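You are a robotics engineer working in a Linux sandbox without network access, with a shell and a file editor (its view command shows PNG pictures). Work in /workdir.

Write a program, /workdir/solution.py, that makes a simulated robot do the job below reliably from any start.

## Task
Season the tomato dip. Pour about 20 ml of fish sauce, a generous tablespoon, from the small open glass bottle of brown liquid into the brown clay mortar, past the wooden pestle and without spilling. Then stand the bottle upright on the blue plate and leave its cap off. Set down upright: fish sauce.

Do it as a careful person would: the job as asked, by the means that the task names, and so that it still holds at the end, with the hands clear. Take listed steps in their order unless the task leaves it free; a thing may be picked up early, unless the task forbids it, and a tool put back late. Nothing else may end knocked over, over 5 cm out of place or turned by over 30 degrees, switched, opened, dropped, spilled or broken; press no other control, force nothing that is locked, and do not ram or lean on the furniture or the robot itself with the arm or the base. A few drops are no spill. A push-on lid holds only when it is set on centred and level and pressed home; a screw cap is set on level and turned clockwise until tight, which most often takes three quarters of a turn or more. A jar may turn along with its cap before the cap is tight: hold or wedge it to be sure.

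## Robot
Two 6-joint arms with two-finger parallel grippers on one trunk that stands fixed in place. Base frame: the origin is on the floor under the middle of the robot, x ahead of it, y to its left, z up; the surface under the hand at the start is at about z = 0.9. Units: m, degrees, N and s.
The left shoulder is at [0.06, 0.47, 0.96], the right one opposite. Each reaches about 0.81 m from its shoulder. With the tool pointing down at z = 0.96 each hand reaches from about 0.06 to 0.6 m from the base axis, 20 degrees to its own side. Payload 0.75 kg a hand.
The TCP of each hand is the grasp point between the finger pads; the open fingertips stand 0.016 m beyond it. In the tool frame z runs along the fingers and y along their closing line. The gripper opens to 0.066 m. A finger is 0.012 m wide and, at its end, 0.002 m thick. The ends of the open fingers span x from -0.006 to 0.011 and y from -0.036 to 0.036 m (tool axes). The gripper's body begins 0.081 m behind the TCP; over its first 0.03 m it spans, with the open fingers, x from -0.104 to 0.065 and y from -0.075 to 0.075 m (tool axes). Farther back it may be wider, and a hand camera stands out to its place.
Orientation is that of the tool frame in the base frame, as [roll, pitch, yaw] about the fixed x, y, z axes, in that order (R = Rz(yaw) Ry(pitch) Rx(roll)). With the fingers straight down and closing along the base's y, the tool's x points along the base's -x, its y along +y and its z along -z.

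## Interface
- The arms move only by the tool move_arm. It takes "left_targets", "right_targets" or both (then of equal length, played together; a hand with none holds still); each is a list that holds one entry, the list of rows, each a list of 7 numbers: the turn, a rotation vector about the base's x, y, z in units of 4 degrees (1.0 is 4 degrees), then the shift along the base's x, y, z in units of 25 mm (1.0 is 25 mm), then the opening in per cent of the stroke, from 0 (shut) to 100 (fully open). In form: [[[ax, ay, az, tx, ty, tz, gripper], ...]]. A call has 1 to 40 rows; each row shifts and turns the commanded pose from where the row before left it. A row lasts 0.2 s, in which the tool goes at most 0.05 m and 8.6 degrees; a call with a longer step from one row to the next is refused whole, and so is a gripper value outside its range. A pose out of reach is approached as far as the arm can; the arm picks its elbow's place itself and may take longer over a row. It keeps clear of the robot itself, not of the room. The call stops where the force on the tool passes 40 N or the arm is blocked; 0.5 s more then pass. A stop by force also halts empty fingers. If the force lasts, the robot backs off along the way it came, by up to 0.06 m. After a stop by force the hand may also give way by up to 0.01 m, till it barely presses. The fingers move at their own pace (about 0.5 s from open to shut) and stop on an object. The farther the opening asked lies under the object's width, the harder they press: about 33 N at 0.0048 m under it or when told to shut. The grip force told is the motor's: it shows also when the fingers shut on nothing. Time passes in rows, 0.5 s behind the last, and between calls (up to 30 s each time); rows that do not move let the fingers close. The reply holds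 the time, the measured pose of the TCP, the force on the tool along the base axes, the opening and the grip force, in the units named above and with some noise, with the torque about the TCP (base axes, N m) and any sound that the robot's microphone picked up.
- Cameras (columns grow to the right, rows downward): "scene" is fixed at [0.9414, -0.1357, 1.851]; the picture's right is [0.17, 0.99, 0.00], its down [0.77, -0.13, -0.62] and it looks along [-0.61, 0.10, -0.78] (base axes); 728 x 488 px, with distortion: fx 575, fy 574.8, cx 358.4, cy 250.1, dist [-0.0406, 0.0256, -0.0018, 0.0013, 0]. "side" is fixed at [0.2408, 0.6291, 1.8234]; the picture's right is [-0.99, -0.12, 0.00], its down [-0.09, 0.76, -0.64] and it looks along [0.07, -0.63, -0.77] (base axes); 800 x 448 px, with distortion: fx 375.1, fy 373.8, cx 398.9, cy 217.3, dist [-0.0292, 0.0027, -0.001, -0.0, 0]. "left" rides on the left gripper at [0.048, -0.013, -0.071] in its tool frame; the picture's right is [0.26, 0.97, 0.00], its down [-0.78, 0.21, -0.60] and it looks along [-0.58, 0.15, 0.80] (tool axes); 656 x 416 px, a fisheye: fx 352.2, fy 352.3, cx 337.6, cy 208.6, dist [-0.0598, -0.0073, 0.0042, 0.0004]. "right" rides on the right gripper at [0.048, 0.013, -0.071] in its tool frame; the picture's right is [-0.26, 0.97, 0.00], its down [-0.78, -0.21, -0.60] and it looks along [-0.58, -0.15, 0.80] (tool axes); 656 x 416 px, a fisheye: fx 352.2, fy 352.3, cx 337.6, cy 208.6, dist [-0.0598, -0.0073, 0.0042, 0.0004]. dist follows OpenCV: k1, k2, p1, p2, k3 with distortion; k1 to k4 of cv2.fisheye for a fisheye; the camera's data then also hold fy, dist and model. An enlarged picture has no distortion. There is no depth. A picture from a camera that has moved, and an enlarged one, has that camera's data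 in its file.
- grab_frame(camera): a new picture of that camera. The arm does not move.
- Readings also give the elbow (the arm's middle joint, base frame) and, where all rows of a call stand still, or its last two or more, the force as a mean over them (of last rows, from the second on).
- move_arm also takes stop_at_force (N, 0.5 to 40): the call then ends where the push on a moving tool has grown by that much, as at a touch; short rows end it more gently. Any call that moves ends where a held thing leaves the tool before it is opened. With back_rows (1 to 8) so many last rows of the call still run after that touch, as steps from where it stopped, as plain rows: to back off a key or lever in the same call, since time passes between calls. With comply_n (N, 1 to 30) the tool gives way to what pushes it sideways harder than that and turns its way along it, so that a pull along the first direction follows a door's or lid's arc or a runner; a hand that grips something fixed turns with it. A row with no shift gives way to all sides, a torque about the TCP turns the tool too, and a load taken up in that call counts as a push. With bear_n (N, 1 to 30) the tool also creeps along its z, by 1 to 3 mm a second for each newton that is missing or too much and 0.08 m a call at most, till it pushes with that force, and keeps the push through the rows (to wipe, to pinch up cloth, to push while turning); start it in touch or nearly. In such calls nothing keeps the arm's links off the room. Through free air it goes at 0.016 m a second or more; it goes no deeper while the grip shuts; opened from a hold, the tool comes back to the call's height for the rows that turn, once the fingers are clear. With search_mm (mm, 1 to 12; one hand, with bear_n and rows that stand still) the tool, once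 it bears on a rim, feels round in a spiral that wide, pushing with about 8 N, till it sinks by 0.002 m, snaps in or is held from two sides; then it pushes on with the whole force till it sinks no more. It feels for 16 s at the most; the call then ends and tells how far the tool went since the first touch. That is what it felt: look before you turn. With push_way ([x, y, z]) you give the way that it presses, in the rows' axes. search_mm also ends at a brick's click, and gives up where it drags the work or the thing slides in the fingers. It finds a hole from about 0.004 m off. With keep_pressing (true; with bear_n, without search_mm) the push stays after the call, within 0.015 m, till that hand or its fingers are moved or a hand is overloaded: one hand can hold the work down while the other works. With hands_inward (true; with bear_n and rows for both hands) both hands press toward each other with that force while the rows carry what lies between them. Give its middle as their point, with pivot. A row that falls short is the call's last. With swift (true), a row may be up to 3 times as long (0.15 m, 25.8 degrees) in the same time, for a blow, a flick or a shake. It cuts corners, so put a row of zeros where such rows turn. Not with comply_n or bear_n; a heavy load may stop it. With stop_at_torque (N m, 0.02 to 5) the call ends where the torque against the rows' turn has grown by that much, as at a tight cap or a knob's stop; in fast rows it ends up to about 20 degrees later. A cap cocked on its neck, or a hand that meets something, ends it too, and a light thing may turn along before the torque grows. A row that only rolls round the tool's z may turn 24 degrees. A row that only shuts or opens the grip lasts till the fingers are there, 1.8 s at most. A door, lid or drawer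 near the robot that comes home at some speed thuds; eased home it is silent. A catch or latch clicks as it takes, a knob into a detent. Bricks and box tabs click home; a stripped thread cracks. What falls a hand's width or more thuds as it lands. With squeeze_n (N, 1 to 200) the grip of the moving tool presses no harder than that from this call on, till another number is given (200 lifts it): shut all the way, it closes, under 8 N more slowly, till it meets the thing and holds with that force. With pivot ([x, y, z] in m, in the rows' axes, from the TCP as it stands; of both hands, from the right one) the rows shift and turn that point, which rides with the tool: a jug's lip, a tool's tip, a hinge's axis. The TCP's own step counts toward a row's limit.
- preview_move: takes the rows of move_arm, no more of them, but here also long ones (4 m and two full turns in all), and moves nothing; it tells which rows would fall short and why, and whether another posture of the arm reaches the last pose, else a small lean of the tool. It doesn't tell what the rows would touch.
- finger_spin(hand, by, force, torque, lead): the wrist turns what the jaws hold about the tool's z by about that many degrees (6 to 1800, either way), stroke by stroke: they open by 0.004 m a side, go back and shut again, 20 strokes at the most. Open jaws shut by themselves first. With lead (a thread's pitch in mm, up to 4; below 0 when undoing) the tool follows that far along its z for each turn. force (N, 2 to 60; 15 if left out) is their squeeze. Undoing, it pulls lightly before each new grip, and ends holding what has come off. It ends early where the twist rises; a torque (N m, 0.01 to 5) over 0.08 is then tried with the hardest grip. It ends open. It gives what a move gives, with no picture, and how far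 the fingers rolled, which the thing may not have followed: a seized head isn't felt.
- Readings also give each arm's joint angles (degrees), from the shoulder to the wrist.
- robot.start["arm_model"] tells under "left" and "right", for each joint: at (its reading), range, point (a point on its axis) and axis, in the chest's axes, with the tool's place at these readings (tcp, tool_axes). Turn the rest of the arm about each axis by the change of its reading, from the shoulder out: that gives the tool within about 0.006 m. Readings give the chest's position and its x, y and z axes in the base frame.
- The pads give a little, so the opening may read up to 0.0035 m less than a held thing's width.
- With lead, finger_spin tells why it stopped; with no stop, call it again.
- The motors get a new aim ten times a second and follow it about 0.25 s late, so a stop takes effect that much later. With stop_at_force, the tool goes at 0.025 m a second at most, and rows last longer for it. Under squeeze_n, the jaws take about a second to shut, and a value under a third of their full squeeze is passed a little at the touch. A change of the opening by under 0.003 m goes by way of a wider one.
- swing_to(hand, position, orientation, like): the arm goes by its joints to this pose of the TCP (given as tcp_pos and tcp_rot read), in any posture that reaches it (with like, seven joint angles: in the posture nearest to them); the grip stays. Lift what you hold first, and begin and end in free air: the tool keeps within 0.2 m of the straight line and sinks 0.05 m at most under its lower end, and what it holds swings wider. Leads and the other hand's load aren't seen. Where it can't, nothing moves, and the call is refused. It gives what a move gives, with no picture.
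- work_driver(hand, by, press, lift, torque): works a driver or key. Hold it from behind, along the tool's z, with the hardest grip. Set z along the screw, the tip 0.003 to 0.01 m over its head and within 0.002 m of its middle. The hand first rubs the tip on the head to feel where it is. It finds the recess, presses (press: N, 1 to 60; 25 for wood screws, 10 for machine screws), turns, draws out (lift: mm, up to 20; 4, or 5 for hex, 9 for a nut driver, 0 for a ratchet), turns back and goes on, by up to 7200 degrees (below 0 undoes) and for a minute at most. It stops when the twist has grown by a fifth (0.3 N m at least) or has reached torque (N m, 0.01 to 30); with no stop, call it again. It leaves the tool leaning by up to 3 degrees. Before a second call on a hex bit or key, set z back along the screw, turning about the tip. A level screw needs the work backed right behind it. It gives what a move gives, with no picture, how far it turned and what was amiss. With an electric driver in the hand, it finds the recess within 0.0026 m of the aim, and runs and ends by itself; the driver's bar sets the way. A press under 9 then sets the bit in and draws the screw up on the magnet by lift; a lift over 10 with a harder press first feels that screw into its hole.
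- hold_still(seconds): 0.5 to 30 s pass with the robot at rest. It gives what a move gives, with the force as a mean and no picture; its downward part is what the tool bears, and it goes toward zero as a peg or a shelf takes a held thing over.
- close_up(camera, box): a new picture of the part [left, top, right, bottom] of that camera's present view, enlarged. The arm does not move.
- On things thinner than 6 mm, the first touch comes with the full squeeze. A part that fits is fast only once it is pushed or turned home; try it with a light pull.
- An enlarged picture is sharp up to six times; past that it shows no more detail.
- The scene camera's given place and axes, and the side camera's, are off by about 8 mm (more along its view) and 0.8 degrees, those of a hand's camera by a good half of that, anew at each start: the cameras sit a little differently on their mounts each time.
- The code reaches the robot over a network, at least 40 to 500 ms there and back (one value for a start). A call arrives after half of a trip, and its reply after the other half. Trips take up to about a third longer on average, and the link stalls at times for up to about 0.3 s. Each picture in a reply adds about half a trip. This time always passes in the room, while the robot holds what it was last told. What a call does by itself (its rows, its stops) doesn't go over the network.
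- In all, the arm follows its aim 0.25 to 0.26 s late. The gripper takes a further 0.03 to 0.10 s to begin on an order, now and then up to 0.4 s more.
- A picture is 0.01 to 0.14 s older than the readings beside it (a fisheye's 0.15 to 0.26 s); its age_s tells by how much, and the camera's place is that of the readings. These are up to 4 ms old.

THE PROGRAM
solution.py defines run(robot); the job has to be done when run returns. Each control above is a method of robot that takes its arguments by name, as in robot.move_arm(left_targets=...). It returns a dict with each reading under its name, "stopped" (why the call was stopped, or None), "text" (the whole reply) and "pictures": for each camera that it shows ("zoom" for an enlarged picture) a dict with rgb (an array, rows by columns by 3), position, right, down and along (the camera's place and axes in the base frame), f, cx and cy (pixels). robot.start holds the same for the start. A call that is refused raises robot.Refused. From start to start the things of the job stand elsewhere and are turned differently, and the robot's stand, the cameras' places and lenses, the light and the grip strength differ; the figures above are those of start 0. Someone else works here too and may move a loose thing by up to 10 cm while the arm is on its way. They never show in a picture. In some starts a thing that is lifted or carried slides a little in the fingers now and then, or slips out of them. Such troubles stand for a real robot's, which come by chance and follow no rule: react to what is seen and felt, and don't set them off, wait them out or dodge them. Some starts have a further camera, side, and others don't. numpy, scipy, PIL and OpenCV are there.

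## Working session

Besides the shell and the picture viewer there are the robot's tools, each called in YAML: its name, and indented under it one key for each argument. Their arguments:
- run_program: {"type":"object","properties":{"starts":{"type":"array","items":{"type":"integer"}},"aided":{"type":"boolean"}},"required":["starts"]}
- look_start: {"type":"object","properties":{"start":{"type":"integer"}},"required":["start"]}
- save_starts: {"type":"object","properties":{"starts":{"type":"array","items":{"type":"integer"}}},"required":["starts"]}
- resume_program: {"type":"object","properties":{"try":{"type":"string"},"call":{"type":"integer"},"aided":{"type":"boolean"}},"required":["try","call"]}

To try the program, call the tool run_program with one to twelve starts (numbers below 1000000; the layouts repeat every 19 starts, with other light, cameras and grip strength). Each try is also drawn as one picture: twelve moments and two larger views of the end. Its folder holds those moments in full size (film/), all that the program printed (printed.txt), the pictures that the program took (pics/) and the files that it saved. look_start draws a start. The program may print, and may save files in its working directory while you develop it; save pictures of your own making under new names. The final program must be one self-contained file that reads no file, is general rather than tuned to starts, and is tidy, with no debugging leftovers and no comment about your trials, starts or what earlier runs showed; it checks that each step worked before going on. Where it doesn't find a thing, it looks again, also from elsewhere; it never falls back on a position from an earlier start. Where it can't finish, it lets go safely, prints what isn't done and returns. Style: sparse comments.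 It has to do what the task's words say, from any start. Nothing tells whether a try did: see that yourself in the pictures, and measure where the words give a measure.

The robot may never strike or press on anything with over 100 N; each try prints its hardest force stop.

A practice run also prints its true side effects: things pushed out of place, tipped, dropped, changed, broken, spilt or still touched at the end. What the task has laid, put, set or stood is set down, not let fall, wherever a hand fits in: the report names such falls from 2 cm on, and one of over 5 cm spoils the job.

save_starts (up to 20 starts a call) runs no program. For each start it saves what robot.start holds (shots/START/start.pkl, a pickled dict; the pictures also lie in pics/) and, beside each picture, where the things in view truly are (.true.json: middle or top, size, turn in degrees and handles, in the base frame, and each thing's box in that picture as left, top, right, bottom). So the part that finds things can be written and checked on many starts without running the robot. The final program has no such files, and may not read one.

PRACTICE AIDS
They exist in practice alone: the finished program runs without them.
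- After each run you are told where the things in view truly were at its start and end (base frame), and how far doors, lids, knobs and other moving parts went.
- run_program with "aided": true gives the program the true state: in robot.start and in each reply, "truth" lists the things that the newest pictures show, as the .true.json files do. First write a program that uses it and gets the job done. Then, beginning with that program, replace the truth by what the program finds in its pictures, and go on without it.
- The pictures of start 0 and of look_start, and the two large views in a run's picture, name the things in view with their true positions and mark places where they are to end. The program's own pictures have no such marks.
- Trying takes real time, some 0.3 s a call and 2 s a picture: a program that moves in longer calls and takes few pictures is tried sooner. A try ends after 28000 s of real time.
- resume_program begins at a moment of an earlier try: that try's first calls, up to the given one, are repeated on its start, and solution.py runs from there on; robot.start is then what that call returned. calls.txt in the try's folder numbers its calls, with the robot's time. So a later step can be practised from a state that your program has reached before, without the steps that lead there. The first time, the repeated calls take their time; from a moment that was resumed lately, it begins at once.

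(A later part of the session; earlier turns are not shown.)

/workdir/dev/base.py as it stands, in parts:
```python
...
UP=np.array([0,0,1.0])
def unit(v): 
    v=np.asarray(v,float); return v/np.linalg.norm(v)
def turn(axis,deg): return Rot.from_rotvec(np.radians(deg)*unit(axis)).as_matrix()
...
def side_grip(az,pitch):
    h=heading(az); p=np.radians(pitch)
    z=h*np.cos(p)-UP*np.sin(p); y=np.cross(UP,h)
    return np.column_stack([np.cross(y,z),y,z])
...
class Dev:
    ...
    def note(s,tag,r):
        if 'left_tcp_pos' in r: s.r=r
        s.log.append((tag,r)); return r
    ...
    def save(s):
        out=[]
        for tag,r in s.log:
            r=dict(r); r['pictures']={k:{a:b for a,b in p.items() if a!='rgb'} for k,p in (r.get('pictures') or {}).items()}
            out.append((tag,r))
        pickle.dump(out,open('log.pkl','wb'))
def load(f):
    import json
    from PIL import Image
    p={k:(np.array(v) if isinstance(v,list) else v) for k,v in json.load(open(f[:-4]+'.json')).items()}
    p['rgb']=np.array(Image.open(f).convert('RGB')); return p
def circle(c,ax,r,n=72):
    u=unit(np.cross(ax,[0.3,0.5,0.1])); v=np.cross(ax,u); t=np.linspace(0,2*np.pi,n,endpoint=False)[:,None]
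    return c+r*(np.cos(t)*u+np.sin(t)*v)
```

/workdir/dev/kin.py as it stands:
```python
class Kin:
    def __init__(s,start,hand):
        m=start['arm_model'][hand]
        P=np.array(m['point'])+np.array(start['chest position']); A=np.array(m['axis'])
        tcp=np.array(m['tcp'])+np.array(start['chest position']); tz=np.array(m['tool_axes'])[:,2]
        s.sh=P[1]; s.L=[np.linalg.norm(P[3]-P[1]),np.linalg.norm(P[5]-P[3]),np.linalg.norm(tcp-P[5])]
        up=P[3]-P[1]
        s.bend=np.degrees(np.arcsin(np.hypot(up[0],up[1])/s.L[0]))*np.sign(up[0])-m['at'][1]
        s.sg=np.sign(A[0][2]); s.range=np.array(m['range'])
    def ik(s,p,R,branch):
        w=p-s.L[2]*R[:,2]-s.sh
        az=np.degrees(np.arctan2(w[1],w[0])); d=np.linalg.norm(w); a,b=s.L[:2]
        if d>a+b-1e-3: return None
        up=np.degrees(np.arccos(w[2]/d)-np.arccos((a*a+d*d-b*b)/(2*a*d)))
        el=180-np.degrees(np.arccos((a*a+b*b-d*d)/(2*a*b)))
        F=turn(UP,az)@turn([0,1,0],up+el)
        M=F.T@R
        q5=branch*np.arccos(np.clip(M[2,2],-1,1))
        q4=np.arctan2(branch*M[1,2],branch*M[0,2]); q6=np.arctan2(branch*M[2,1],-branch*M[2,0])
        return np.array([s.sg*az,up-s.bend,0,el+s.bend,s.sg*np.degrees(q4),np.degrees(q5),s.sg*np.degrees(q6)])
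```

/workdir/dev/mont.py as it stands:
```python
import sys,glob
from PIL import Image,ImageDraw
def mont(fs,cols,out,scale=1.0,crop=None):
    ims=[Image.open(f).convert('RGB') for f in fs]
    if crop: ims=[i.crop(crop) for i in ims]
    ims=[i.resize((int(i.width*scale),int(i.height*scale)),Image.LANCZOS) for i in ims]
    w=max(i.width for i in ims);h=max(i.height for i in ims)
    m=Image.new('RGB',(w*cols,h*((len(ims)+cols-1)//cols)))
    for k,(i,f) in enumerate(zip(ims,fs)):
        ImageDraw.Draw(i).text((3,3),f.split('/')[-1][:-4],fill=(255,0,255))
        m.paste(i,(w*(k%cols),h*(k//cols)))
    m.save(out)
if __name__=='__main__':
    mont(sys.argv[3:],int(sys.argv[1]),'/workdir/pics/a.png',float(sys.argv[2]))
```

resume_program:
  try: "004_start17"
  call: 45
  aided: true

```text
start 17: the program ran to its end; ended at 58 s after 29 calls; force stops 0; side effects: fish sauce is still touched; picture: runs/005_start17/film.png
truly, at the start (base frame, m): fish sauce bottle middle [0.422, -0.069, 0.986], turned 64.0 degrees; clay mortar middle [0.52, -0.25, 0.981], turned -90.0 degrees; dinner plate middle [0.46, 0.12, 0.912], turned -90.0 degrees; wooden pestle middle [0.579, -0.223, 1.058], turned -168.0 degrees; roasted shallot piece middle [0.498, -0.218, 0.944], turned 56.0 degrees; kitchen scale tare button middle [0.634, 0.31, 0.919], slid to -0.0 (shut 0.0, open 0.002)
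truly, at the end (base frame, m): fish sauce bottle middle [0.397, -0.061, 1.12], turned 85.0 degrees; clay mortar middle [0.52, -0.25, 0.981], turned -90.0 degrees; dinner plate middle [0.46, 0.12, 0.912], turned -90.0 degrees; wooden pestle middle [0.579, -0.223, 1.057], turned -167.0 degrees; roasted shallot piece middle [0.498, -0.218, 0.943], turned 55.0 degrees; roasted tomato middle [0.692, -0.062, 0.925], turned 35.0 degrees; roasted tomato middle [0.69, 0.002, 0.925], turned -20.0 degrees; side plate middle [0.71, -0.03, 0.91], turned -90.0 degrees; roasted tomato middle [0.745, -0.03, 0.926], turned -160.0 degrees; spoon middle [0.69, 0.125, 0.909], turned -2.0 degrees; kitchen scale tare button middle [0.634, 0.31, 0.919], slid to -0.0 (shut 0.0, open 0.002)
truly, parts that move: kitchen scale tare button slides from 0 (shut) to 2 (open) mm: -0 at the start, -0 to -0 on the way, -0 at the end; top drawer slides from 0 (shut) to 475 (open) mm: 0 at the start, 0 to 0 on the way, 0 at the end
ean force', 'right_moment', 'right_width', 'right_grasp_force', 'right_joint angles', 'right_elbow', "right joints allow a turn about the tool's z of", 'chest position', 'chest axes', 'truth', 'pictures', 'arm_model'])
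roll t 42.0 [0.4744, -0.1969, 1.1266] [101.5, 4.4, 99.4] q [47.9, -2.8, 0.0, 111.5, 85.0, -38.6, 11.2] F [-0.5, -2.0, -7.2] w 0.0498 31.3 None []
tilt read 83.31727464073394
   truth ([0.48, -0.183, 1.126], 81, 20.0) [1.078, 1.174]
roll t 43.3 [0.4744, -0.197, 1.1266] [101.6, 3.8, 99.3] q [47.9, -2.8, 0.0, 111.5, 85.2, -38.6, 11.5] F [-0.4, 0.7, -7.0] w 0.0498 31.7 None []
tilt read 83.88408898798531
   truth ([0.48, -0.183, 1.126], 81, 19.0) [1.079, 1.173]
roll t 44.6 [0.4742, -0.197, 1.1274] [101.4, 2.4, 99.0] q [47.9, -2.8, 0.0, 111.4, 85.0, -38.5, 13.2] F [1.6, 4.4, -4.3] w 0.0498 32.5 None []
tilt read 85.29532693167991
   truth ([0.48, -0.183, 1.127], 83, 15.0) [1.082, 1.172]
roll t 46.0 [0.4743, -0.1968, 1.1282] [101.2, 1.6, 98.9] q [47.9, -2.9, 0.0, 111.4, 84.7, -38.5, 14.1] F [4.6, 5.8, -3.8] w 0.0498 31.1 None []
tilt read 86.11929350878924
   truth ([0.48, -0.183, 1.128], 83, 14.0) [1.084, 1.172]
roll t 47.3 [0.474, -0.1977, 1.1269] [101.6, 0.4, 98.4] q [47.9, -2.9, 0.0, 111.4, 85.4, -38.7, 14.8] F [0.5, 3.1, -6.4] w 0.0498 32.0 None []
tilt read 87.21236967839387
   truth ([0.48, -0.183, 1.127], 84, 10.0) [1.084, 1.169]
roll t 48.6 [0.474, -0.1976, 1.1271] [101.6, -0.4, 98.3] q [47.9, -2.9, 0.0, 111.4, 85.5, -38.7, 15.6] F [1.0, 0.4, -6.0] w 0.0498 32.0 None []
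tilt read 87.99557222538698
   truth ([0.48, -0.183, 1.127], 85, 8.0) [1.085, 1.168]
roll t 49.9 [0.474, -0.1974, 1.1282] [101.3, -1.7, 98.1] q [47.9, -2.9, 0.0, 111.4, 85.1, -38.7, 17.2] F [2.4, 1.8, -4.4] w 0.0498 32.1 None []
tilt read 89.32941794261096
   truth ([0.48, -0.183, 1.128], 87, 5.0) [1.089, 1.168]
roll t 51.2 [0.4739, -0.1979, 1.1284] [101.3, -2.5, 97.8] q [47.9, -2.9, 0.0, 111.4, 85.2, -38.9, 17.9] F [0.0, -0.4, -5.8] w 0.0498 31.8 None []
tilt read 90.1126137760391
   truth ([0.48, -0.184, 1.129], 87, 3.0) [1.09, 1.167]
back t 53.1 [0.4742, -0.196, 1.1279] [102.4, 21.6, 103.7] q [47.8, -3.0, 0.0, 111.4, 85.2, -37.9, -6.9] F [3.2, 7.4, -5.3] w 0.0498 32.3 None []
t45 t 55.3 [0.4617, -0.1438, 1.1347] [106.2, 43.1, 112.3] q [54.0, 1.7, 0.0, 104.2, 89.9, -41.8, -33.5] F [-6.8, -12.4, -6.2] w 0.0498 31.9 None []
up t 58.3 [0.3902, -0.0683, 1.1215] [-157.5, 64.7, -152.7] q [69.5, 12.3, 0.0, 85.4, 112.1, -65.8, -102.2] F [-4.4, -16.8, -8.2] w 0.0498 32.0 None []
```

```bash
cd /workdir; P=runs/005_start17/pics; ls $P | grep png | tr '\n' ' '; F=($(ls $P/*zoom.png)); python3 dev/mont.py 4 0.62 ${F[@]:2:15}
```

```text
056_zoom.png 057_zoom.png 059_zoom.png 060_zoom.png 062_zoom.png 063_zoom.png 065_zoom.png 066_zoom.png 069_zoom.png 070_zoom.png 072_zoom.png 073_zoom.png 075_zoom.png 076_zoom.png 078_zoom.png 079_zoom.png 085_zoom.png 
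```

View /workdir/pics/a.png

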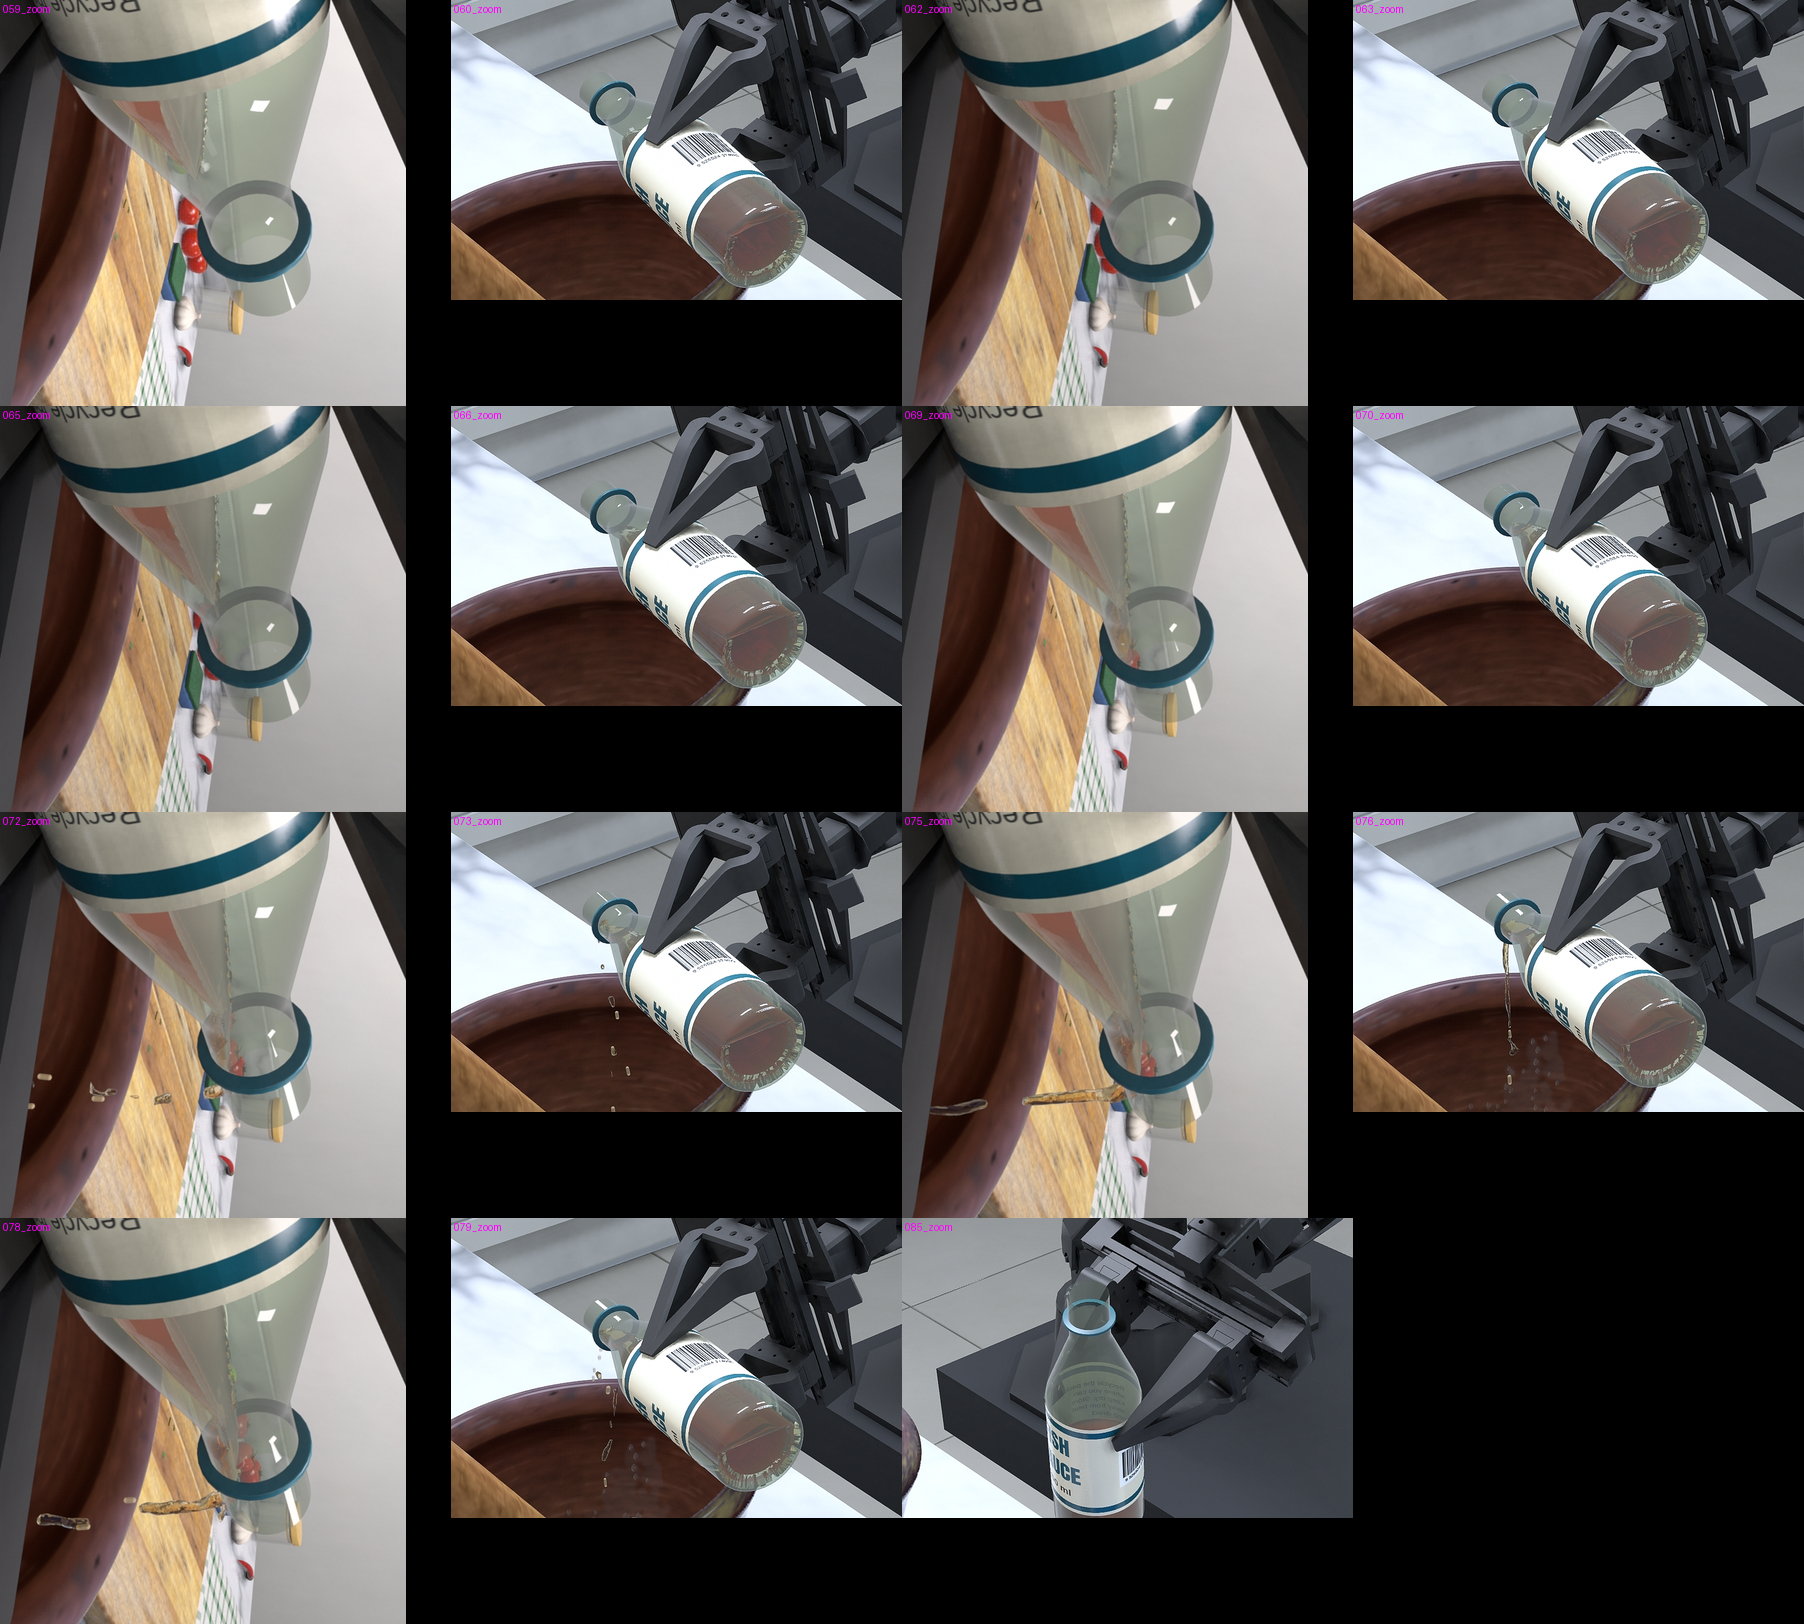

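```bash
cd /workdir/dev; cat > vis.py <<'EOF'
COUNTER = 0.9
BODY_R, BORE_R, NECK_R, RING_R = 0.026, 0.024, 0.011, 0.0138
BANDS = ((0.0292, 0.034), (0.090, 0.095))
LABEL_TOP, RING_Z, MOUTH_Z = 0.097, 0.155, 0.173


def sample(img, uv, outside=0.0):
    flat = np.nan_to_num(uv, nan=-9).clip(-9, 9999).astype(np.float32).reshape(-1, 2)
    pad = -len(flat) % 1024
    grid = np.pad(flat, ((0, pad), (0, 0))).reshape(-1, 1024, 2)
    out = cv2.remap(img, grid, None, cv2.INTER_LINEAR, borderValue=(outside,) * 4)
    return out.reshape(-1, *img.shape[2:])[:len(flat)].reshape(uv.shape[:-1] + img.shape[2:])


def project(pic, X):
    d = np.asarray(X) - pic['position']
    x, y, z = d @ pic['right'], d @ pic['down'], d @ pic['along']
    k = pic.get('dist')
    if pic.get('model') == 'fisheye':
        r = np.hypot(x, y) + 1e-9
        t = np.minimum(np.arctan2(r, z), 1.5)
        t2 = t * t
        s = t * (1 + t2 * (k[0] + t2 * (k[1] + t2 * (k[2] + t2 * k[3])))) / r
        a, b = x * s, y * s
    else:
        z = np.maximum(z, 1e-3)
        a, b = x / z, y / z
        if k is not None:
            r2 = np.minimum(a * a + b * b, 3)
            g = 1 + r2 * (k[0] + r2 * (k[1] + r2 * k[4]))
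            a, b = (a * g + 2 * k[2] * a * b + k[3] * (r2 + 2 * a * a),
                    b * g + k[2] * (r2 + 2 * b * b) + 2 * k[3] * a * b)
    return np.stack([pic['cx'] + pic['f'] * a, pic['cy'] + pic.get('fy', pic['f']) * b], -1)


def white_of(pic):
    px = pic['rgb'][::4, ::4].reshape(-1, 3).astype(float)
    top, low = px.max(1), px.min(1)
    grey = px[(top < 250) & (low > 90) & (top - low < 0.25 * top)]
    if len(grey) < 50:
        return np.ones(3)
    return np.median(grey / grey.mean(1, keepdims=True), 0)


def colours(pic, blur=0.7):
    rgb = pic['rgb'].astype(np.float32) / np.float32(pic['white'])
    return cv2.split(cv2.GaussianBlur(rgb, (0, 0), blur))


def tealness(pic):
    if 'teal' not in pic:
        r, g, b = colours(pic)
        t = (g - r - 1.5 * np.maximum(b - g - 0.6 * (g - r), 0) - 1.2 * np.maximum(g - b, 0)) / (g + 25)
        pic['teal'] = np.clip(t / 0.35, 0, 1).astype(np.float32)
    return pic['teal']


def facing(foot, axis, eye):
    """Unit vectors across the bottle, toward the eye and sideways, and the half angle in view."""
    d = eye - foot
    d = d - (d * axis).sum(-1, keepdims=True) * axis
    n = np.linalg.norm(d, axis=-1, keepdims=True) + 1e-9
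    return d / n, np.cross(axis, d / n), np.arccos(np.minimum(BODY_R / n, 0.9))


def bottle_scores(pic, feet, axis=UP, blur=0.0015):
    """How well the ring and the two label bands show for bottles standing at these feet."""
    px_per_m = pic['f'] / np.median(np.linalg.norm(feet + 0.1 * axis - pic['position'], axis=1))
    teal = cv2.GaussianBlur(tealness(pic), (0, 0), max(0.4, blur * px_per_m))
    out = []
    for F in np.array_split(feet, len(feet) // 5000 + 1):
        u, v, half = (a[:, None] for a in facing(F, axis, pic['position']))

        def at(angle, r, z):
            return sample(teal, project(pic, F[:, None] + r * (np.cos(angle) * u + np.sin(angle) * v) + z * axis))

        arc = half * np.linspace(-0.75, 0.75, 7)[:, None]
        parts = []
        for lo, hi in BANDS:
            z = (lo + hi) / 2
            parts.append(at(arc, BODY_R, z) - np.maximum(at(arc, BODY_R, z + 0.008), at(arc, BODY_R, z - 0.008)))
        arc = np.linspace(0, 2 * np.pi, 10, endpoint=False)[:, None]
        parts.append(at(arc, RING_R - 0.0012, RING_Z) - np.maximum(
            at(arc, RING_R + 0.005, RING_Z - 0.005 * np.cos(arc) * np.sign(pic['position'] @ axis - F[0] @ axis - RING_Z)),
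            at(arc[:1], 0, RING_Z)))
        out.append(np.stack([np.sqrt(np.maximum(p, 0)).mean(1) for p in parts], 1))
    return np.concatenate(out)


def teal_edges(foot, axis, eye):
    """Points on the outlines of bands and ring, with their tangents, inward steps and part."""
    u, v, half = facing(foot, axis, eye)
    rows = []
    for part, (lo, hi) in enumerate(BANDS):
        for a in half * np.linspace(-0.85, 0.85, 15):
            out, along = np.cos(a) * u + np.sin(a) * v, np.cos(a) * v - np.sin(a) * u
            rows += [(BODY_R * out + lo * axis, along, axis, part), (BODY_R * out + hi * axis, along, -axis, part)]
        for a in (-half[0], half[0]):
            out = np.cos(a) * u + np.sin(a) * v
            rows += [(BODY_R * out + z * axis, axis, -out, part) for z in np.linspace(lo, hi, 5)[1:4]]
    above = np.sign((eye - foot) @ axis - RING_Z)
    for a in np.linspace(0, 2 * np.pi, 28, endpoint=False):
        out, along = np.cos(a) * u + np.sin(a) * v, np.cos(a) * v - np.sin(a) * u
        z = RING_Z - 0.0007 * above * np.clip(3 * np.cos(a), -1, 1)
        rows.append((RING_R * out + z * axis, along, -out, 2))
    return (np.array(c) for c in zip(*rows))


def fit_bottle(pic, foot, axis=UP, tilt_sd=4.0, foot_sd=(0.03, 0.03, 0.03)):
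    """Refine a bottle's pose on the teal edges. Returns foot, axis and the share of each part that fits."""
    teal, foot0, axis0 = tealness(pic), foot, axis
    for reach in (0.005, 0.004, 0.003, 0.002, 0.0015, 0.001, 0.001, 0.001):
        P, tangent, inward, part = teal_edges(foot, axis, pic['position'])
        X = foot + P
        uv = project(pic, X)
        scale = pic['f'] / np.linalg.norm(X - pic['position'], axis=1)
        n = (project(pic, X + 1e-4 * tangent) - uv)[:, ::-1] * [1, -1]
        n *= np.sign((n * (project(pic, X + 1e-4 * inward) - uv)).sum(1, keepdims=True))
        n /= np.linalg.norm(n, axis=1, keepdims=True) + 1e-12
        span, gap = np.maximum(reach * scale, 2.0), np.clip(0.0006 * scale, 1.0, 3.0)
        s = np.linspace(-1, 1, 41)
        line = uv[:, None] + (span[:, None] * s)[..., None] * n[:, None]
        step = (gap[:, None] * n)[:, None]
        rise = np.nan_to_num(sample(teal, line + step, np.nan) - sample(teal, line - step, np.nan))
        best = (rise * (1 - 0.4 * s * s)).argmax(1)
        strength = rise[np.arange(len(X)), best]
        peak = np.maximum(rise - 0.7 * strength[:, None], 0) * (np.abs(s - s[best, None]) * span[:, None] < 2 * gap[:, None])
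        off = span * (peak * s).sum(1) / (peak.sum(1) + 1e-9)
        e1, e2, _ = facing(foot, axis, pic['position'])
        moves = [np.broadcast_to(e, P.shape) for e in np.eye(3)] + [np.cross(e, P) for e in (e1, e2)]
        J = np.stack([((project(pic, X + 1e-5 * m) - uv) * n).sum(1) / 1e-5 for m in moves], 1)
        lean = np.cross(axis, axis0)
        prior = np.array([*(foot0 - foot), lean @ e1, lean @ e2])
        hold = 1 / np.array([*foot_sd, np.radians(tilt_sd), np.radians(tilt_sd)]) ** 2
        sd, x = np.maximum(0.0003 * scale, 0.6), np.zeros(5)
        for _ in range(4):
            w = np.clip(strength / 0.3, 0, 1) ** 2 / (1 + ((off - J @ x) / (0.4 * span)) ** 2) / sd ** 2
            x = np.linalg.solve(J.T @ (w[:, None] * J) + np.diag(hold), J.T @ (w * off) + hold * prior)
        foot, axis = foot + x[:3], Rot.from_rotvec(x[3] * e1 + x[4] * e2).apply(axis)
    good = (strength > 0.15) & (np.abs(off - J @ x) < np.maximum(0.0006 * scale, 1.0))
    return foot, axis, np.array([good[part == k].mean() for k in range(3)])


def sauce_level(pic, foot, axis):
    """Height of the sauce along the bottle's axis, from its far edge as seen through the shoulder."""
    r, g, b = colours(pic, 1.0)
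    red = (r - g) / (r + g + 10)
    u, v, _ = facing(foot, axis, pic['position'])
    a = np.radians(np.linspace(-32, 32, 33))[:, None]
    out = BORE_R * (-np.cos(a) * u + np.sin(a) * v)
    levels = np.arange(0.03, 0.09, 0.0001)
    X = foot + out + (levels[:, None] - out @ UP / (axis @ UP))[..., None] * axis
    ray = pic['position'] - X
    flat = ray - (ray @ axis)[..., None] * axis
    rise = (ray @ axis) / np.linalg.norm(flat, axis=-1) * np.sqrt(
        4 * BODY_R ** 2 - 4 * (out @ v) ** 2) * (BORE_R + BODY_R) / (2 * BODY_R)
    clear = (X - foot) @ axis + rise > LABEL_TOP + 0.0015
    strip = np.where(clear, sample(red, project(pic, X), np.nan), np.nan)
    seen = np.isfinite(strip).sum(1) >= 8
    if seen.sum() < 60:
        return None
    profile, levels = np.nanmedian(strip[seen], 1), levels[seen]
    k = 20
    mean = np.convolve(profile, np.ones(k) / k, 'valid')
    drop = mean[:-k] - mean[k:]
    i = drop.argmax()
    return levels[i + k], drop[i], levels, profile
EOF
cat > t.py <<'EOF'
exec(open('base.py').read()); exec(open('vis.py').read())
np.set_printoptions(precision=4,suppress=True)
def grid(c,span,step):
    ax=[np.arange(-s,s+1e-9,t) if s else np.zeros(1) for s,t in zip(span,step)]
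    return c+np.stack(np.meshgrid(*ax,indexing='ij'),-1).reshape(-1,3)
out=[]
for f,b,ax in (('002_start10/pics/001',(0.468,0.118,.9),UP),('002_start10/pics/002',(0.468,0.118,.9),UP),('002_start17/pics/001',(0.422,-0.069,.9),UP),('002_start17/pics/002',(0.422,-0.069,.9),UP),('002_start4/pics/001',(0.539,0.009,.9),UP),('002_start4/pics/002',(0.539,0.009,.9),UP),('004_start17/pics/060',(0.426,-0.057,.938),UP),('005_start17/pics/085',(0.38,-0.08,1.037),turn([0.72,-0.69,0],-15)@UP)):
    p=load('../runs/'+f+'_zoom.png'); p['white']=white_of(load('../runs/'+f[:-3].replace('005','004')+'000_'+('side' if f[-1]=='2' else 'scene')+'.png'))
    t=time.time(); G=grid(np.array(b),(0.12,0.12,0),(0.002,0.002,0)); S=bottle_scores(p,G,ax); i=S.sum(1).argmax(); t1=time.time()-t
    foot,axis,q=fit_bottle(p,G[i],ax)
    L=sauce_level(p,foot,axis)
    print(f,p['white'],S[i],G[i]-b,foot-b,axis,q,L and L[:2],round(t1,2),round(time.time()-t,2))
    im=p['rgb'].copy(); P=next(teal_edges(foot,axis,p['position']))
    u,v=project(p,foot+0.086*axis).astype(int)
    te=np.repeat((tealness(p)*255).astype(np.uint8)[...,None],3,2)
    for x,y in project(p,foot+P): cv2.circle(im,(int(x*16),int(y*16)),8,(255,0,0),-1,cv2.LINE_AA,4)
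    out.append(np.vstack([np.pad(a,((300,300),(300,300),(0,0)))[v+100:v+500,u+200:u+400] for a in(im,te)]))
cv2.imwrite('../pics/a.png',np.hstack(out)[...,::-1])
EOF
python3 t.py
```

```text
002_start10/pics/001 [0.9688 1.0016 1.028 ] [0.583  0.5751 0.6169] [-0.006  0.002  0.   ] [-0.0028 -0.0001 -0.0028] [-0.0045  0.0119  0.9999] [0.7778 0.6667 1.    ] (np.float64(0.06689999999999978), np.float64(0.03560894859256224)) 0.1 0.13
002_start10/pics/002 [0.9701 1.0095 1.0191] [0.0754 0.5946 0.6497] [ 0.    -0.008  0.   ] [-0.001  -0.0037  0.0046] [0.0039 0.0021 1.    ] [0.1111 0.7778 1.    ] (np.float64(0.06979999999999975), np.float64(0.02617369824438356)) 0.09 0.11
002_start17/pics/001 [0.9539 1.0017 1.0446] [0.471  0.6565 0.647 ] [0.02  0.012 0.   ] [ 0.0128  0.0004 -0.0102] [0.0003 0.0021 1.    ] [0.75   0.6111 1.    ] (np.float64(0.06559999999999978), np.float64(0.03772769481875003)) 0.09 0.11
002_start17/pics/002 [0.9675 0.9975 1.0331] [0.0084 0.1151 0.7525] [0.002 0.02  0.   ] [-0.0023  0.0068  0.0124] [-0.0021  0.0003  1.    ] [0.     0.2222 1.    ] (np.float64(0.07029999999999975), np.float64(0.0158687204180751)) 0.08 0.11
002_start4/pics/001 [0.9939 1.0122 0.9923] [0.3968 0.3946 0.7049] [-0.004  0.008  0.   ] [-0.0031  0.0093 -0.002 ] [0.0046 0.0032 1.    ] [0.6111 0.5556 0.9643] (np.float64(0.07039999999999975), np.float64(0.025566915635135957)) 0.09 0.11
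002_start4/pics/002 [1.0155 1.0126 0.9692] [0.3635 0.3362 0.65  ] [-0.006 -0.006  0.   ] [-0.0068 -0.0015  0.0074] [0.0016 0.0115 0.9999] [0.6667 0.6111 1.    ] (np.float64(0.06979999999999975), np.float64(0.02077138901076978)) 0.08 0.11
004_start17/pics/060 [0.9539 1.0017 1.0446] [0.4509 0.4466 0.5503] [0.018 0.01  0.   ] [ 0.0152 -0.0041 -0.0099] [-0.0342  0.0324  0.9989] [0.7778 0.3889 0.9286] (np.float64(0.06619999999999979), np.float64(0.04381984615465627)) 0.09 0.11
005_start17/pics/085 [0.9539 1.0017 1.0446] [0.209  0.3871 0.5796] [0.024 0.02  0.   ] [ 0.0186 -0.0008 -0.012 ] [0.1307 0.2186 0.967 ] [0.7778 0.5278 1.    ] (np.float64(0.05999999999999982), np.float64(0.04735085628344678)) 0.09 0.11
```

View /workdir/pics/a.png

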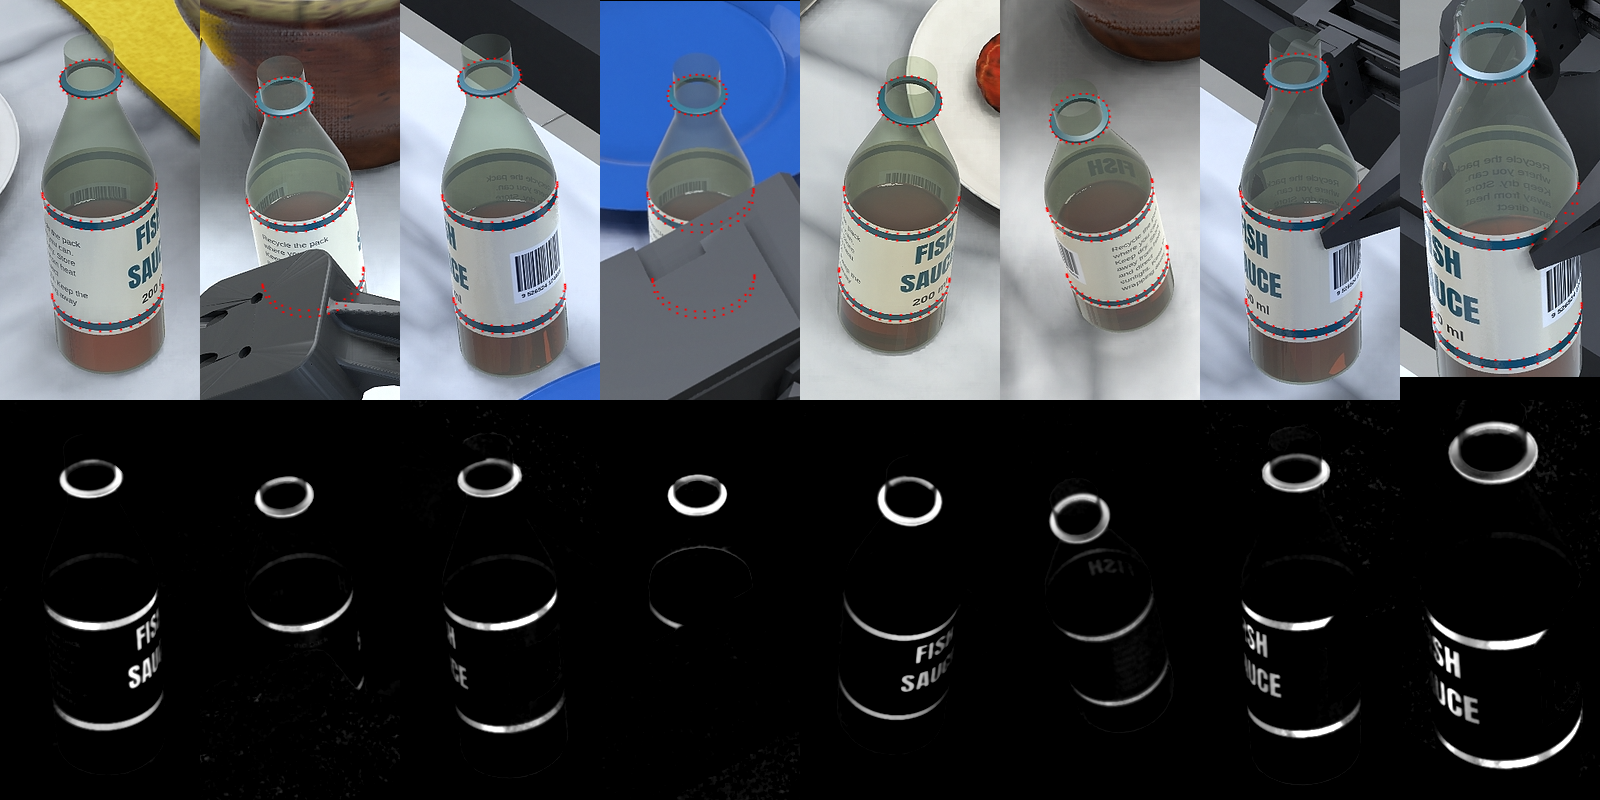

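```bash
cd /workdir/dev; cat > t2.py <<'EOF'
exec(open('base.py').read()); exec(open('vis.py').read())
np.set_printoptions(precision=4,suppress=True)
def grid(c,span,step):
    ax=[np.arange(-s,s+1e-9,t) if s else np.zeros(1) for s,t in zip(span,step)]
    return c+np.stack(np.meshgrid(*ax,indexing='ij'),-1).reshape(-1,3)
def unwrap(p,foot,axis,rad,sgn):
    u,v,_=facing(foot,axis,p['position'])
    a=np.radians(np.linspace(-60,60,200))[:,None]; out=rad*(sgn*np.cos(a)*u+np.sin(a)*v)
    z=np.arange(0.105,0.02,-0.0002)
    im=sample(p['rgb'],project(p,foot+out+z[:,None,None]*axis)).copy()
    if sgn<0: im=np.clip((im.astype(float)-50)*2.5,0,255).astype(np.uint8)
    for k in range(25,105,5):
        y=int((105-k)*5); cv2.line(im,(0,y),(8,y),(255,0,0)); cv2.line(im,(97,y),(103,y),(255,0,0)); cv2.putText(im,str(k),(10,y+4),0,0.35,(255,0,0))
    return im
out=[]
for f,b,ax in (('002_start10/pics/001',(0.468,0.118,.9),UP),('002_start10/pics/002',(0.468,0.118,.9),UP),('002_start17/pics/001',(0.422,-0.069,.9),UP),('002_start17/pics/002',(0.422,-0.069,.9),UP),('002_start4/pics/001',(0.539,0.009,.9),UP),('002_start4/pics/002',(0.539,0.009,.9),UP),('004_start17/pics/060',(0.426,-0.057,.938),UP),('005_start17/pics/085',(0.38,-0.08,1.037),turn([0.72,-0.69,0],-15)@UP)):
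    p=load('../runs/'+f+'_zoom.png'); p['white']=white_of(load('../runs/'+f[:-3].replace('005','004')+'000_'+('side' if f[-1]=='2' else 'scene')+'.png'))
    G=grid(np.array(b),(0.04,0.04,0),(0.002,0.002,0)); S=bottle_scores(p,G,ax); i=S.sum(1).argmax()
    foot,axis,q=fit_bottle(p,G[i],ax)
    print(np.degrees(np.arcsin(unit(p['position']-foot-0.07*axis)@axis)))
    out.append(np.vstack([unwrap(p,foot,axis,0.026,-1),unwrap(p,foot,axis,0.026,1)]))
cv2.imwrite('../pics/a.png',np.hstack(out)[...,::-1])
EOF
python3 t2.py
```

```text
39.456661275352396
44.1398059394887
39.028268877731065
44.700252516675214
51.5325580181615
55.65619033492047
38.052142964383414
47.23572976873835
```

View /workdir/pics/a.png

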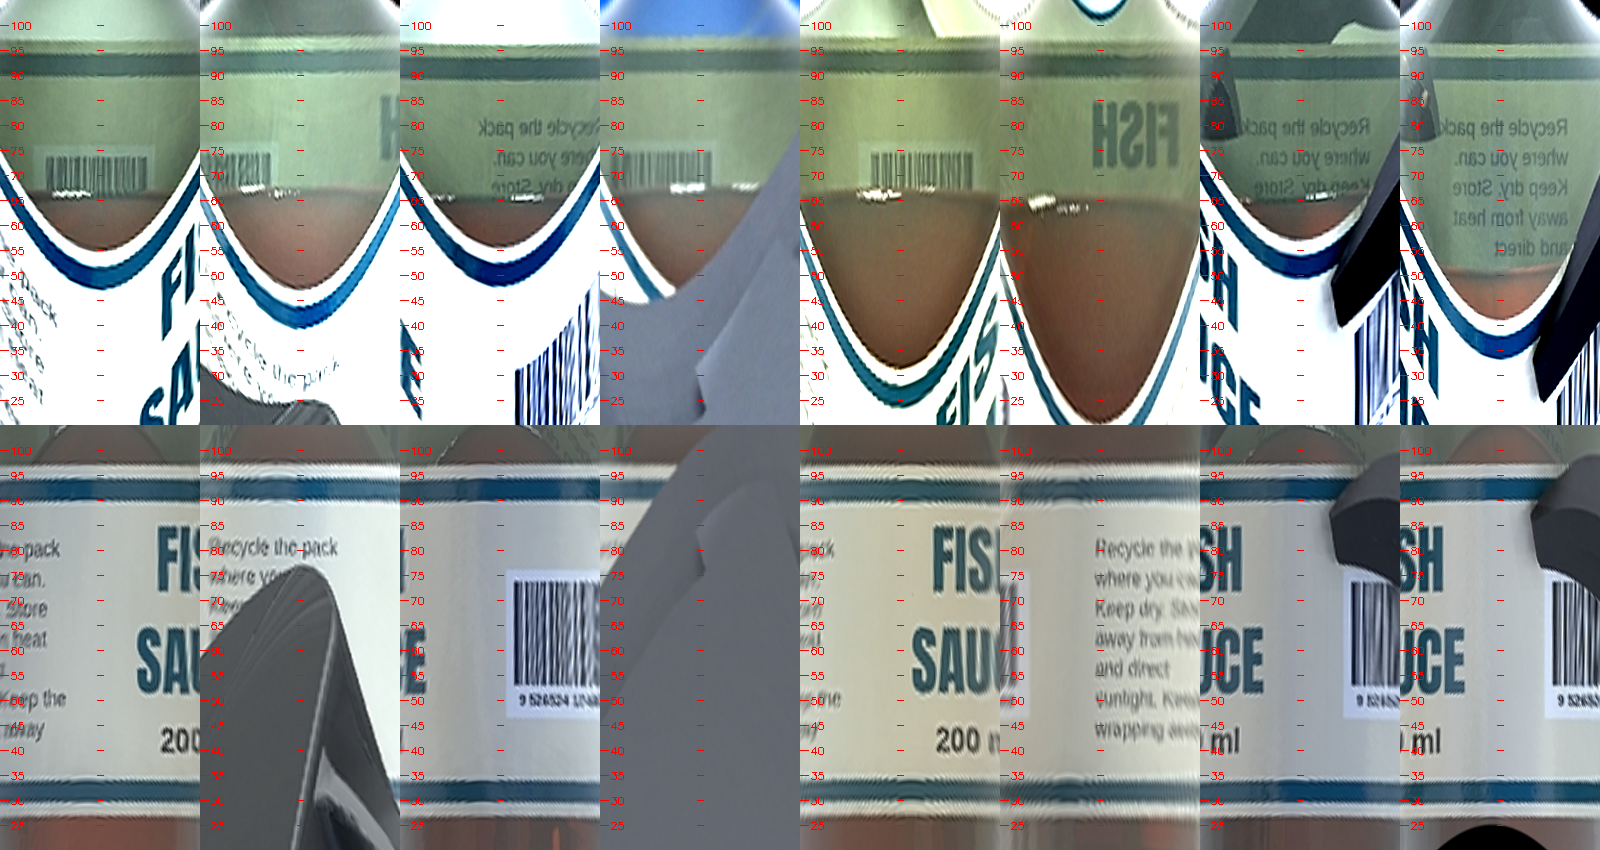

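```bash
cd /workdir/dev; cat > e4.py <<'EOF'
def euler(R): return [float(a) for a in Rot.from_matrix(R).as_euler('xyz',degrees=True)]
def run(robot):
    d=Dev(robot); d.show=lambda *a:None
    hand='right'; R=side_grip(5,12); K=Kin(robot.start,hand)
    p=np.array([0.33,-0.12,1.15])
    d.note('swing',robot.swing_to(hand=hand,position=list(map(float,p)),orientation=euler(R),like=list(map(float,K.ik(p,R,-1)))))
    out=[(p.copy(),R.copy(),np.array(d.r[hand+'_joint angles']),d.r['time_s'],d.r[hand+'_wrist_force'])]
    def step(dp,dr,n=1):
        nonlocal p,R
        d.rows(hand,[[*(np.array(dr)/4/n),*(np.array(dp)/0.025/n),100]]*n)
        p=p+dp; R=Rot.from_rotvec(np.radians(dr)).as_matrix()@R
        out.append((p.copy(),R.copy(),np.array(d.r[hand+'_joint angles']),d.r['time_s'],d.r[hand+'_wrist_force']))
    step(np.zeros(3),np.zeros(3),5)
    for ax in np.eye(3):
        for s in [1]*4+[-1]*5+[1]*1: step(ax*0.006*s,np.zeros(3))
        step(np.zeros(3),np.zeros(3),10)
    step(np.array([0,0.08,0]),np.zeros(3),4); step(np.zeros(3),np.zeros(3),1); step(np.zeros(3),np.zeros(3),5)
    step(np.array([0,-0.08,0]),np.zeros(3),4); step(np.zeros(3),np.zeros(3),1); step(np.zeros(3),np.zeros(3),5)
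    for s in [1]*4+[-1]*4: step(np.zeros(3),R[:,2]*0.7*s)
    pickle.dump(out,open('steps.pkl','wb')); d.save()
EOF
cat base.py kin.py e4.py > ../solution.py
```

```text
(no output)
```

run_program:
  starts: [21,22,23]

```text
start 21: the program ran to its end; ended at 55 s after 49 calls; force stops 0; side effects: none; picture: runs/006_start21/film.png
truly, at the start (base frame, m): fish sauce bottle middle [0.458, -0.098, 0.986], turned 71.0 degrees; clay mortar middle [0.47, -0.25, 0.981], turned -90.0 degrees; dinner plate middle [0.372, 0.132, 0.912], turned 88.0 degrees; wooden pestle middle [0.529, -0.223, 1.058], turned -168.0 degrees; kitchen scale tare button middle [0.584, 0.31, 0.919], slid to -0.0 (shut 0.0, open 0.002); top drawer middle [0.497, -0.45, 0.779], slid to 0.0 (shut 0.0, open 0.475)
truly, at the end (base frame, m): fish sauce bottle middle [0.458, -0.098, 0.986], turned 71.0 degrees; clay mortar middle [0.47, -0.25, 0.981], turned -90.0 degrees; dinner plate middle [0.372, 0.132, 0.912], turned 88.0 degrees; wooden pestle middle [0.529, -0.223, 1.058], turned -168.0 degrees; roasted tomato middle [0.642, -0.062, 0.925], turned 35.0 degrees; roasted tomato middle [0.64, 0.002, 0.925], turned -20.0 degrees; kitchen scale tare button middle [0.584, 0.31, 0.919], slid to -0.0 (shut 0.0, open 0.002); side plate middle [0.66, -0.03, 0.91], turned -90.0 degrees; roasted tomato middle [0.695, -0.03, 0.926], turned -160.0 degrees
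truly, parts that move: kitchen scale tare button slides from 0 (shut) to 2 (open) mm: -0 at the start, -0 to -0 on the way, -0 at the end; top drawer slides from 0 (shut) to 475 (open) mm: 0 at the start, 0 to 0 on the way, 0 at the end

start 22: the program ran to its end; ended at 50 s after 49 calls; force stops 0; side effects: none; picture: runs/006_start22/film.png
truly, at the start (base frame, m): fish sauce bottle middle [0.404, -0.055, 0.986], turned -98.0 degrees; clay mortar middle [0.47, -0.25, 0.981], turned -90.0 degrees; dinner plate middle [0.364, 0.166, 0.912], turned -98.0 degrees; spring onion slice middle [0.428, -0.248, 0.95], turned -135.0 degrees; roasted garlic clove middle [0.424, -0.249, 0.944], turned -108.0 degrees; roasted shallot piece middle [0.435, -0.253, 0.937], turned -31.0 degrees; roasted shallot piece middle [0.423, -0.232, 0.953], turned -108.0 degrees; spring onion slice middle [0.436, -0.236, 0.948], turned -168.0 degrees; roasted garlic clove middle [0.432, -0.235, 0.937], turned -59.0 degrees; roasted garlic clove middle [0.444, -0.24, 0.939], turned -131.0 degrees; wooden pestle middle [0.529, -0.223, 1.058], turned -168.0 degrees; roasted shallot piece middle [0.435, -0.217, 0.951], turned 48.0 degrees; roasted shallot piece middle [0.448, -0.218, 0.944], turned 56.0 degrees; kitchen scale tare button middle [0.584, 0.31, 0.919], slid to -0.0 (shut 0.0, open 0.002); top drawer middle [0.497, -0.45, 0.779], slid to 0.0 (shut 0.0, open 0.475)
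truly, at the end (base frame, m): fish sauce bottle middle [0.404, -0.055, 0.986], turned -98.0 degrees; clay mortar middle [0.47, -0.25, 0.981], turned -90.0 degrees; dinner plate middle [0.364, 0.166, 0.912], turned -98.0 degrees; roasted shallot piece middle [0.423, -0.232, 0.953], turned -108.0 degrees; roasted shallot piece middle [0.435, -0.217, 0.951], turned 48.0 degrees; wooden pestle middle [0.529, -0.223, 1.058], turned -168.0 degrees; spring onion slice middle [0.436, -0.236, 0.948], turned -168.0 degrees; roasted shallot piece middle [0.448, -0.218, 0.944], turned 56.0 degrees; spring onion slice middle [0.428, -0.248, 0.95], turned -135.0 degrees; roasted garlic clove middle [0.424, -0.249, 0.944], turned -108.0 degrees; roasted garlic clove middle [0.432, -0.235, 0.937], turned -59.0 degrees; roasted garlic clove middle [0.444, -0.24, 0.939], turned -131.0 degrees; roasted shallot piece middle [0.435, -0.253, 0.937], turned -31.0 degrees; roasted tomato middle [0.642, -0.062, 0.925], turned 35.0 degrees; roasted tomato middle [0.64, 0.002, 0.925], turned -20.0 degrees; kitchen scale tare button middle [0.584, 0.31, 0.919], slid to -0.0 (shut 0.0, open 0.002)
truly, parts that move: kitchen scale tare button slides from 0 (shut) to 2 (open) mm: -0 at the start, -0 to -0 on the way, -0 at the end; top drawer slides from 0 (shut) to 475 (open) mm: 0 at the start, 0 to 0 on the way, 0 at the end

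start 23: the program ran to its end; ended at 59 s after 49 calls; force stops 0; side effects: none; picture: runs/006_start23/film.png
truly, at the start (base frame, m): fish sauce bottle middle [0.539, 0.009, 0.986], turned -6.0 degrees; clay mortar middle [0.52, -0.2, 0.981], turned -90.0 degrees; dinner plate middle [0.407, 0.242, 0.912], turned -172.0 degrees; spring onion slice middle [0.478, -0.22, 0.946], turned -126.0 degrees; roasted shallot piece middle [0.49, -0.234, 0.939], turned -49.0 degrees; roasted chilli middle [0.481, -0.217, 0.939], turned -50.0 degrees; spring onion slice middle [0.501, -0.22, 0.951], turned 153.0 degrees; spring onion slice middle [0.49, -0.213, 0.945], turned -137.0 degrees; roasted garlic clove middle [0.474, -0.199, 0.944], turned -108.0 degrees; roasted shallot piece middle [0.505, -0.225, 0.937], turned -6.0 degrees; roasted shallot piece middle [0.485, -0.203, 0.937], turned -31.0 degrees; roasted shallot piece middle [0.473, -0.182, 0.953], turned -108.0 degrees; roasted shallot piece middle [0.526, -0.233, 0.931], turned -16.0 degrees; roasted chilli middle [0.501, -0.21, 0.932], turned -61.0 degrees; spring onion slice middle [0.486, -0.186, 0.948], turned -168.0 degrees; spring onion slice middle [0.528, -0.222, 0.938], turned -105.0 degrees
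truly, at the end (base frame, m): fish sauce bottle middle [0.539, 0.009, 0.986], turned -6.0 degrees; clay mortar middle [0.52, -0.2, 0.981], turned -90.0 degrees; dinner plate middle [0.407, 0.242, 0.912], turned -172.0 degrees; roasted shallot piece middle [0.473, -0.182, 0.953], turned -108.0 degrees; roasted shallot piece middle [0.485, -0.167, 0.951], turned 48.0 degrees; spring onion slice middle [0.486, -0.186, 0.948], turned -168.0 degrees; roasted garlic clove middle [0.474, -0.199, 0.944], turned -108.0 degrees; roasted shallot piece middle [0.498, -0.168, 0.944], turned 56.0 degrees; wooden pestle middle [0.579, -0.173, 1.058], turned -168.0 degrees; spring onion slice middle [0.478, -0.22, 0.946], turned -126.0 degrees; roasted garlic clove middle [0.494, -0.19, 0.939], turned -131.0 degrees; roasted shallot piece middle [0.485, -0.203, 0.937], turned -31.0 degrees; roasted chilli middle [0.481, -0.217, 0.939], turned -50.0 degrees; spring onion slice middle [0.49, -0.213, 0.945], turned -137.0 degrees; spring onion slice middle [0.501, -0.22, 0.951], turned 153.0 degrees; roasted chilli middle [0.501, -0.21, 0.932], turned -61.0 degrees
```

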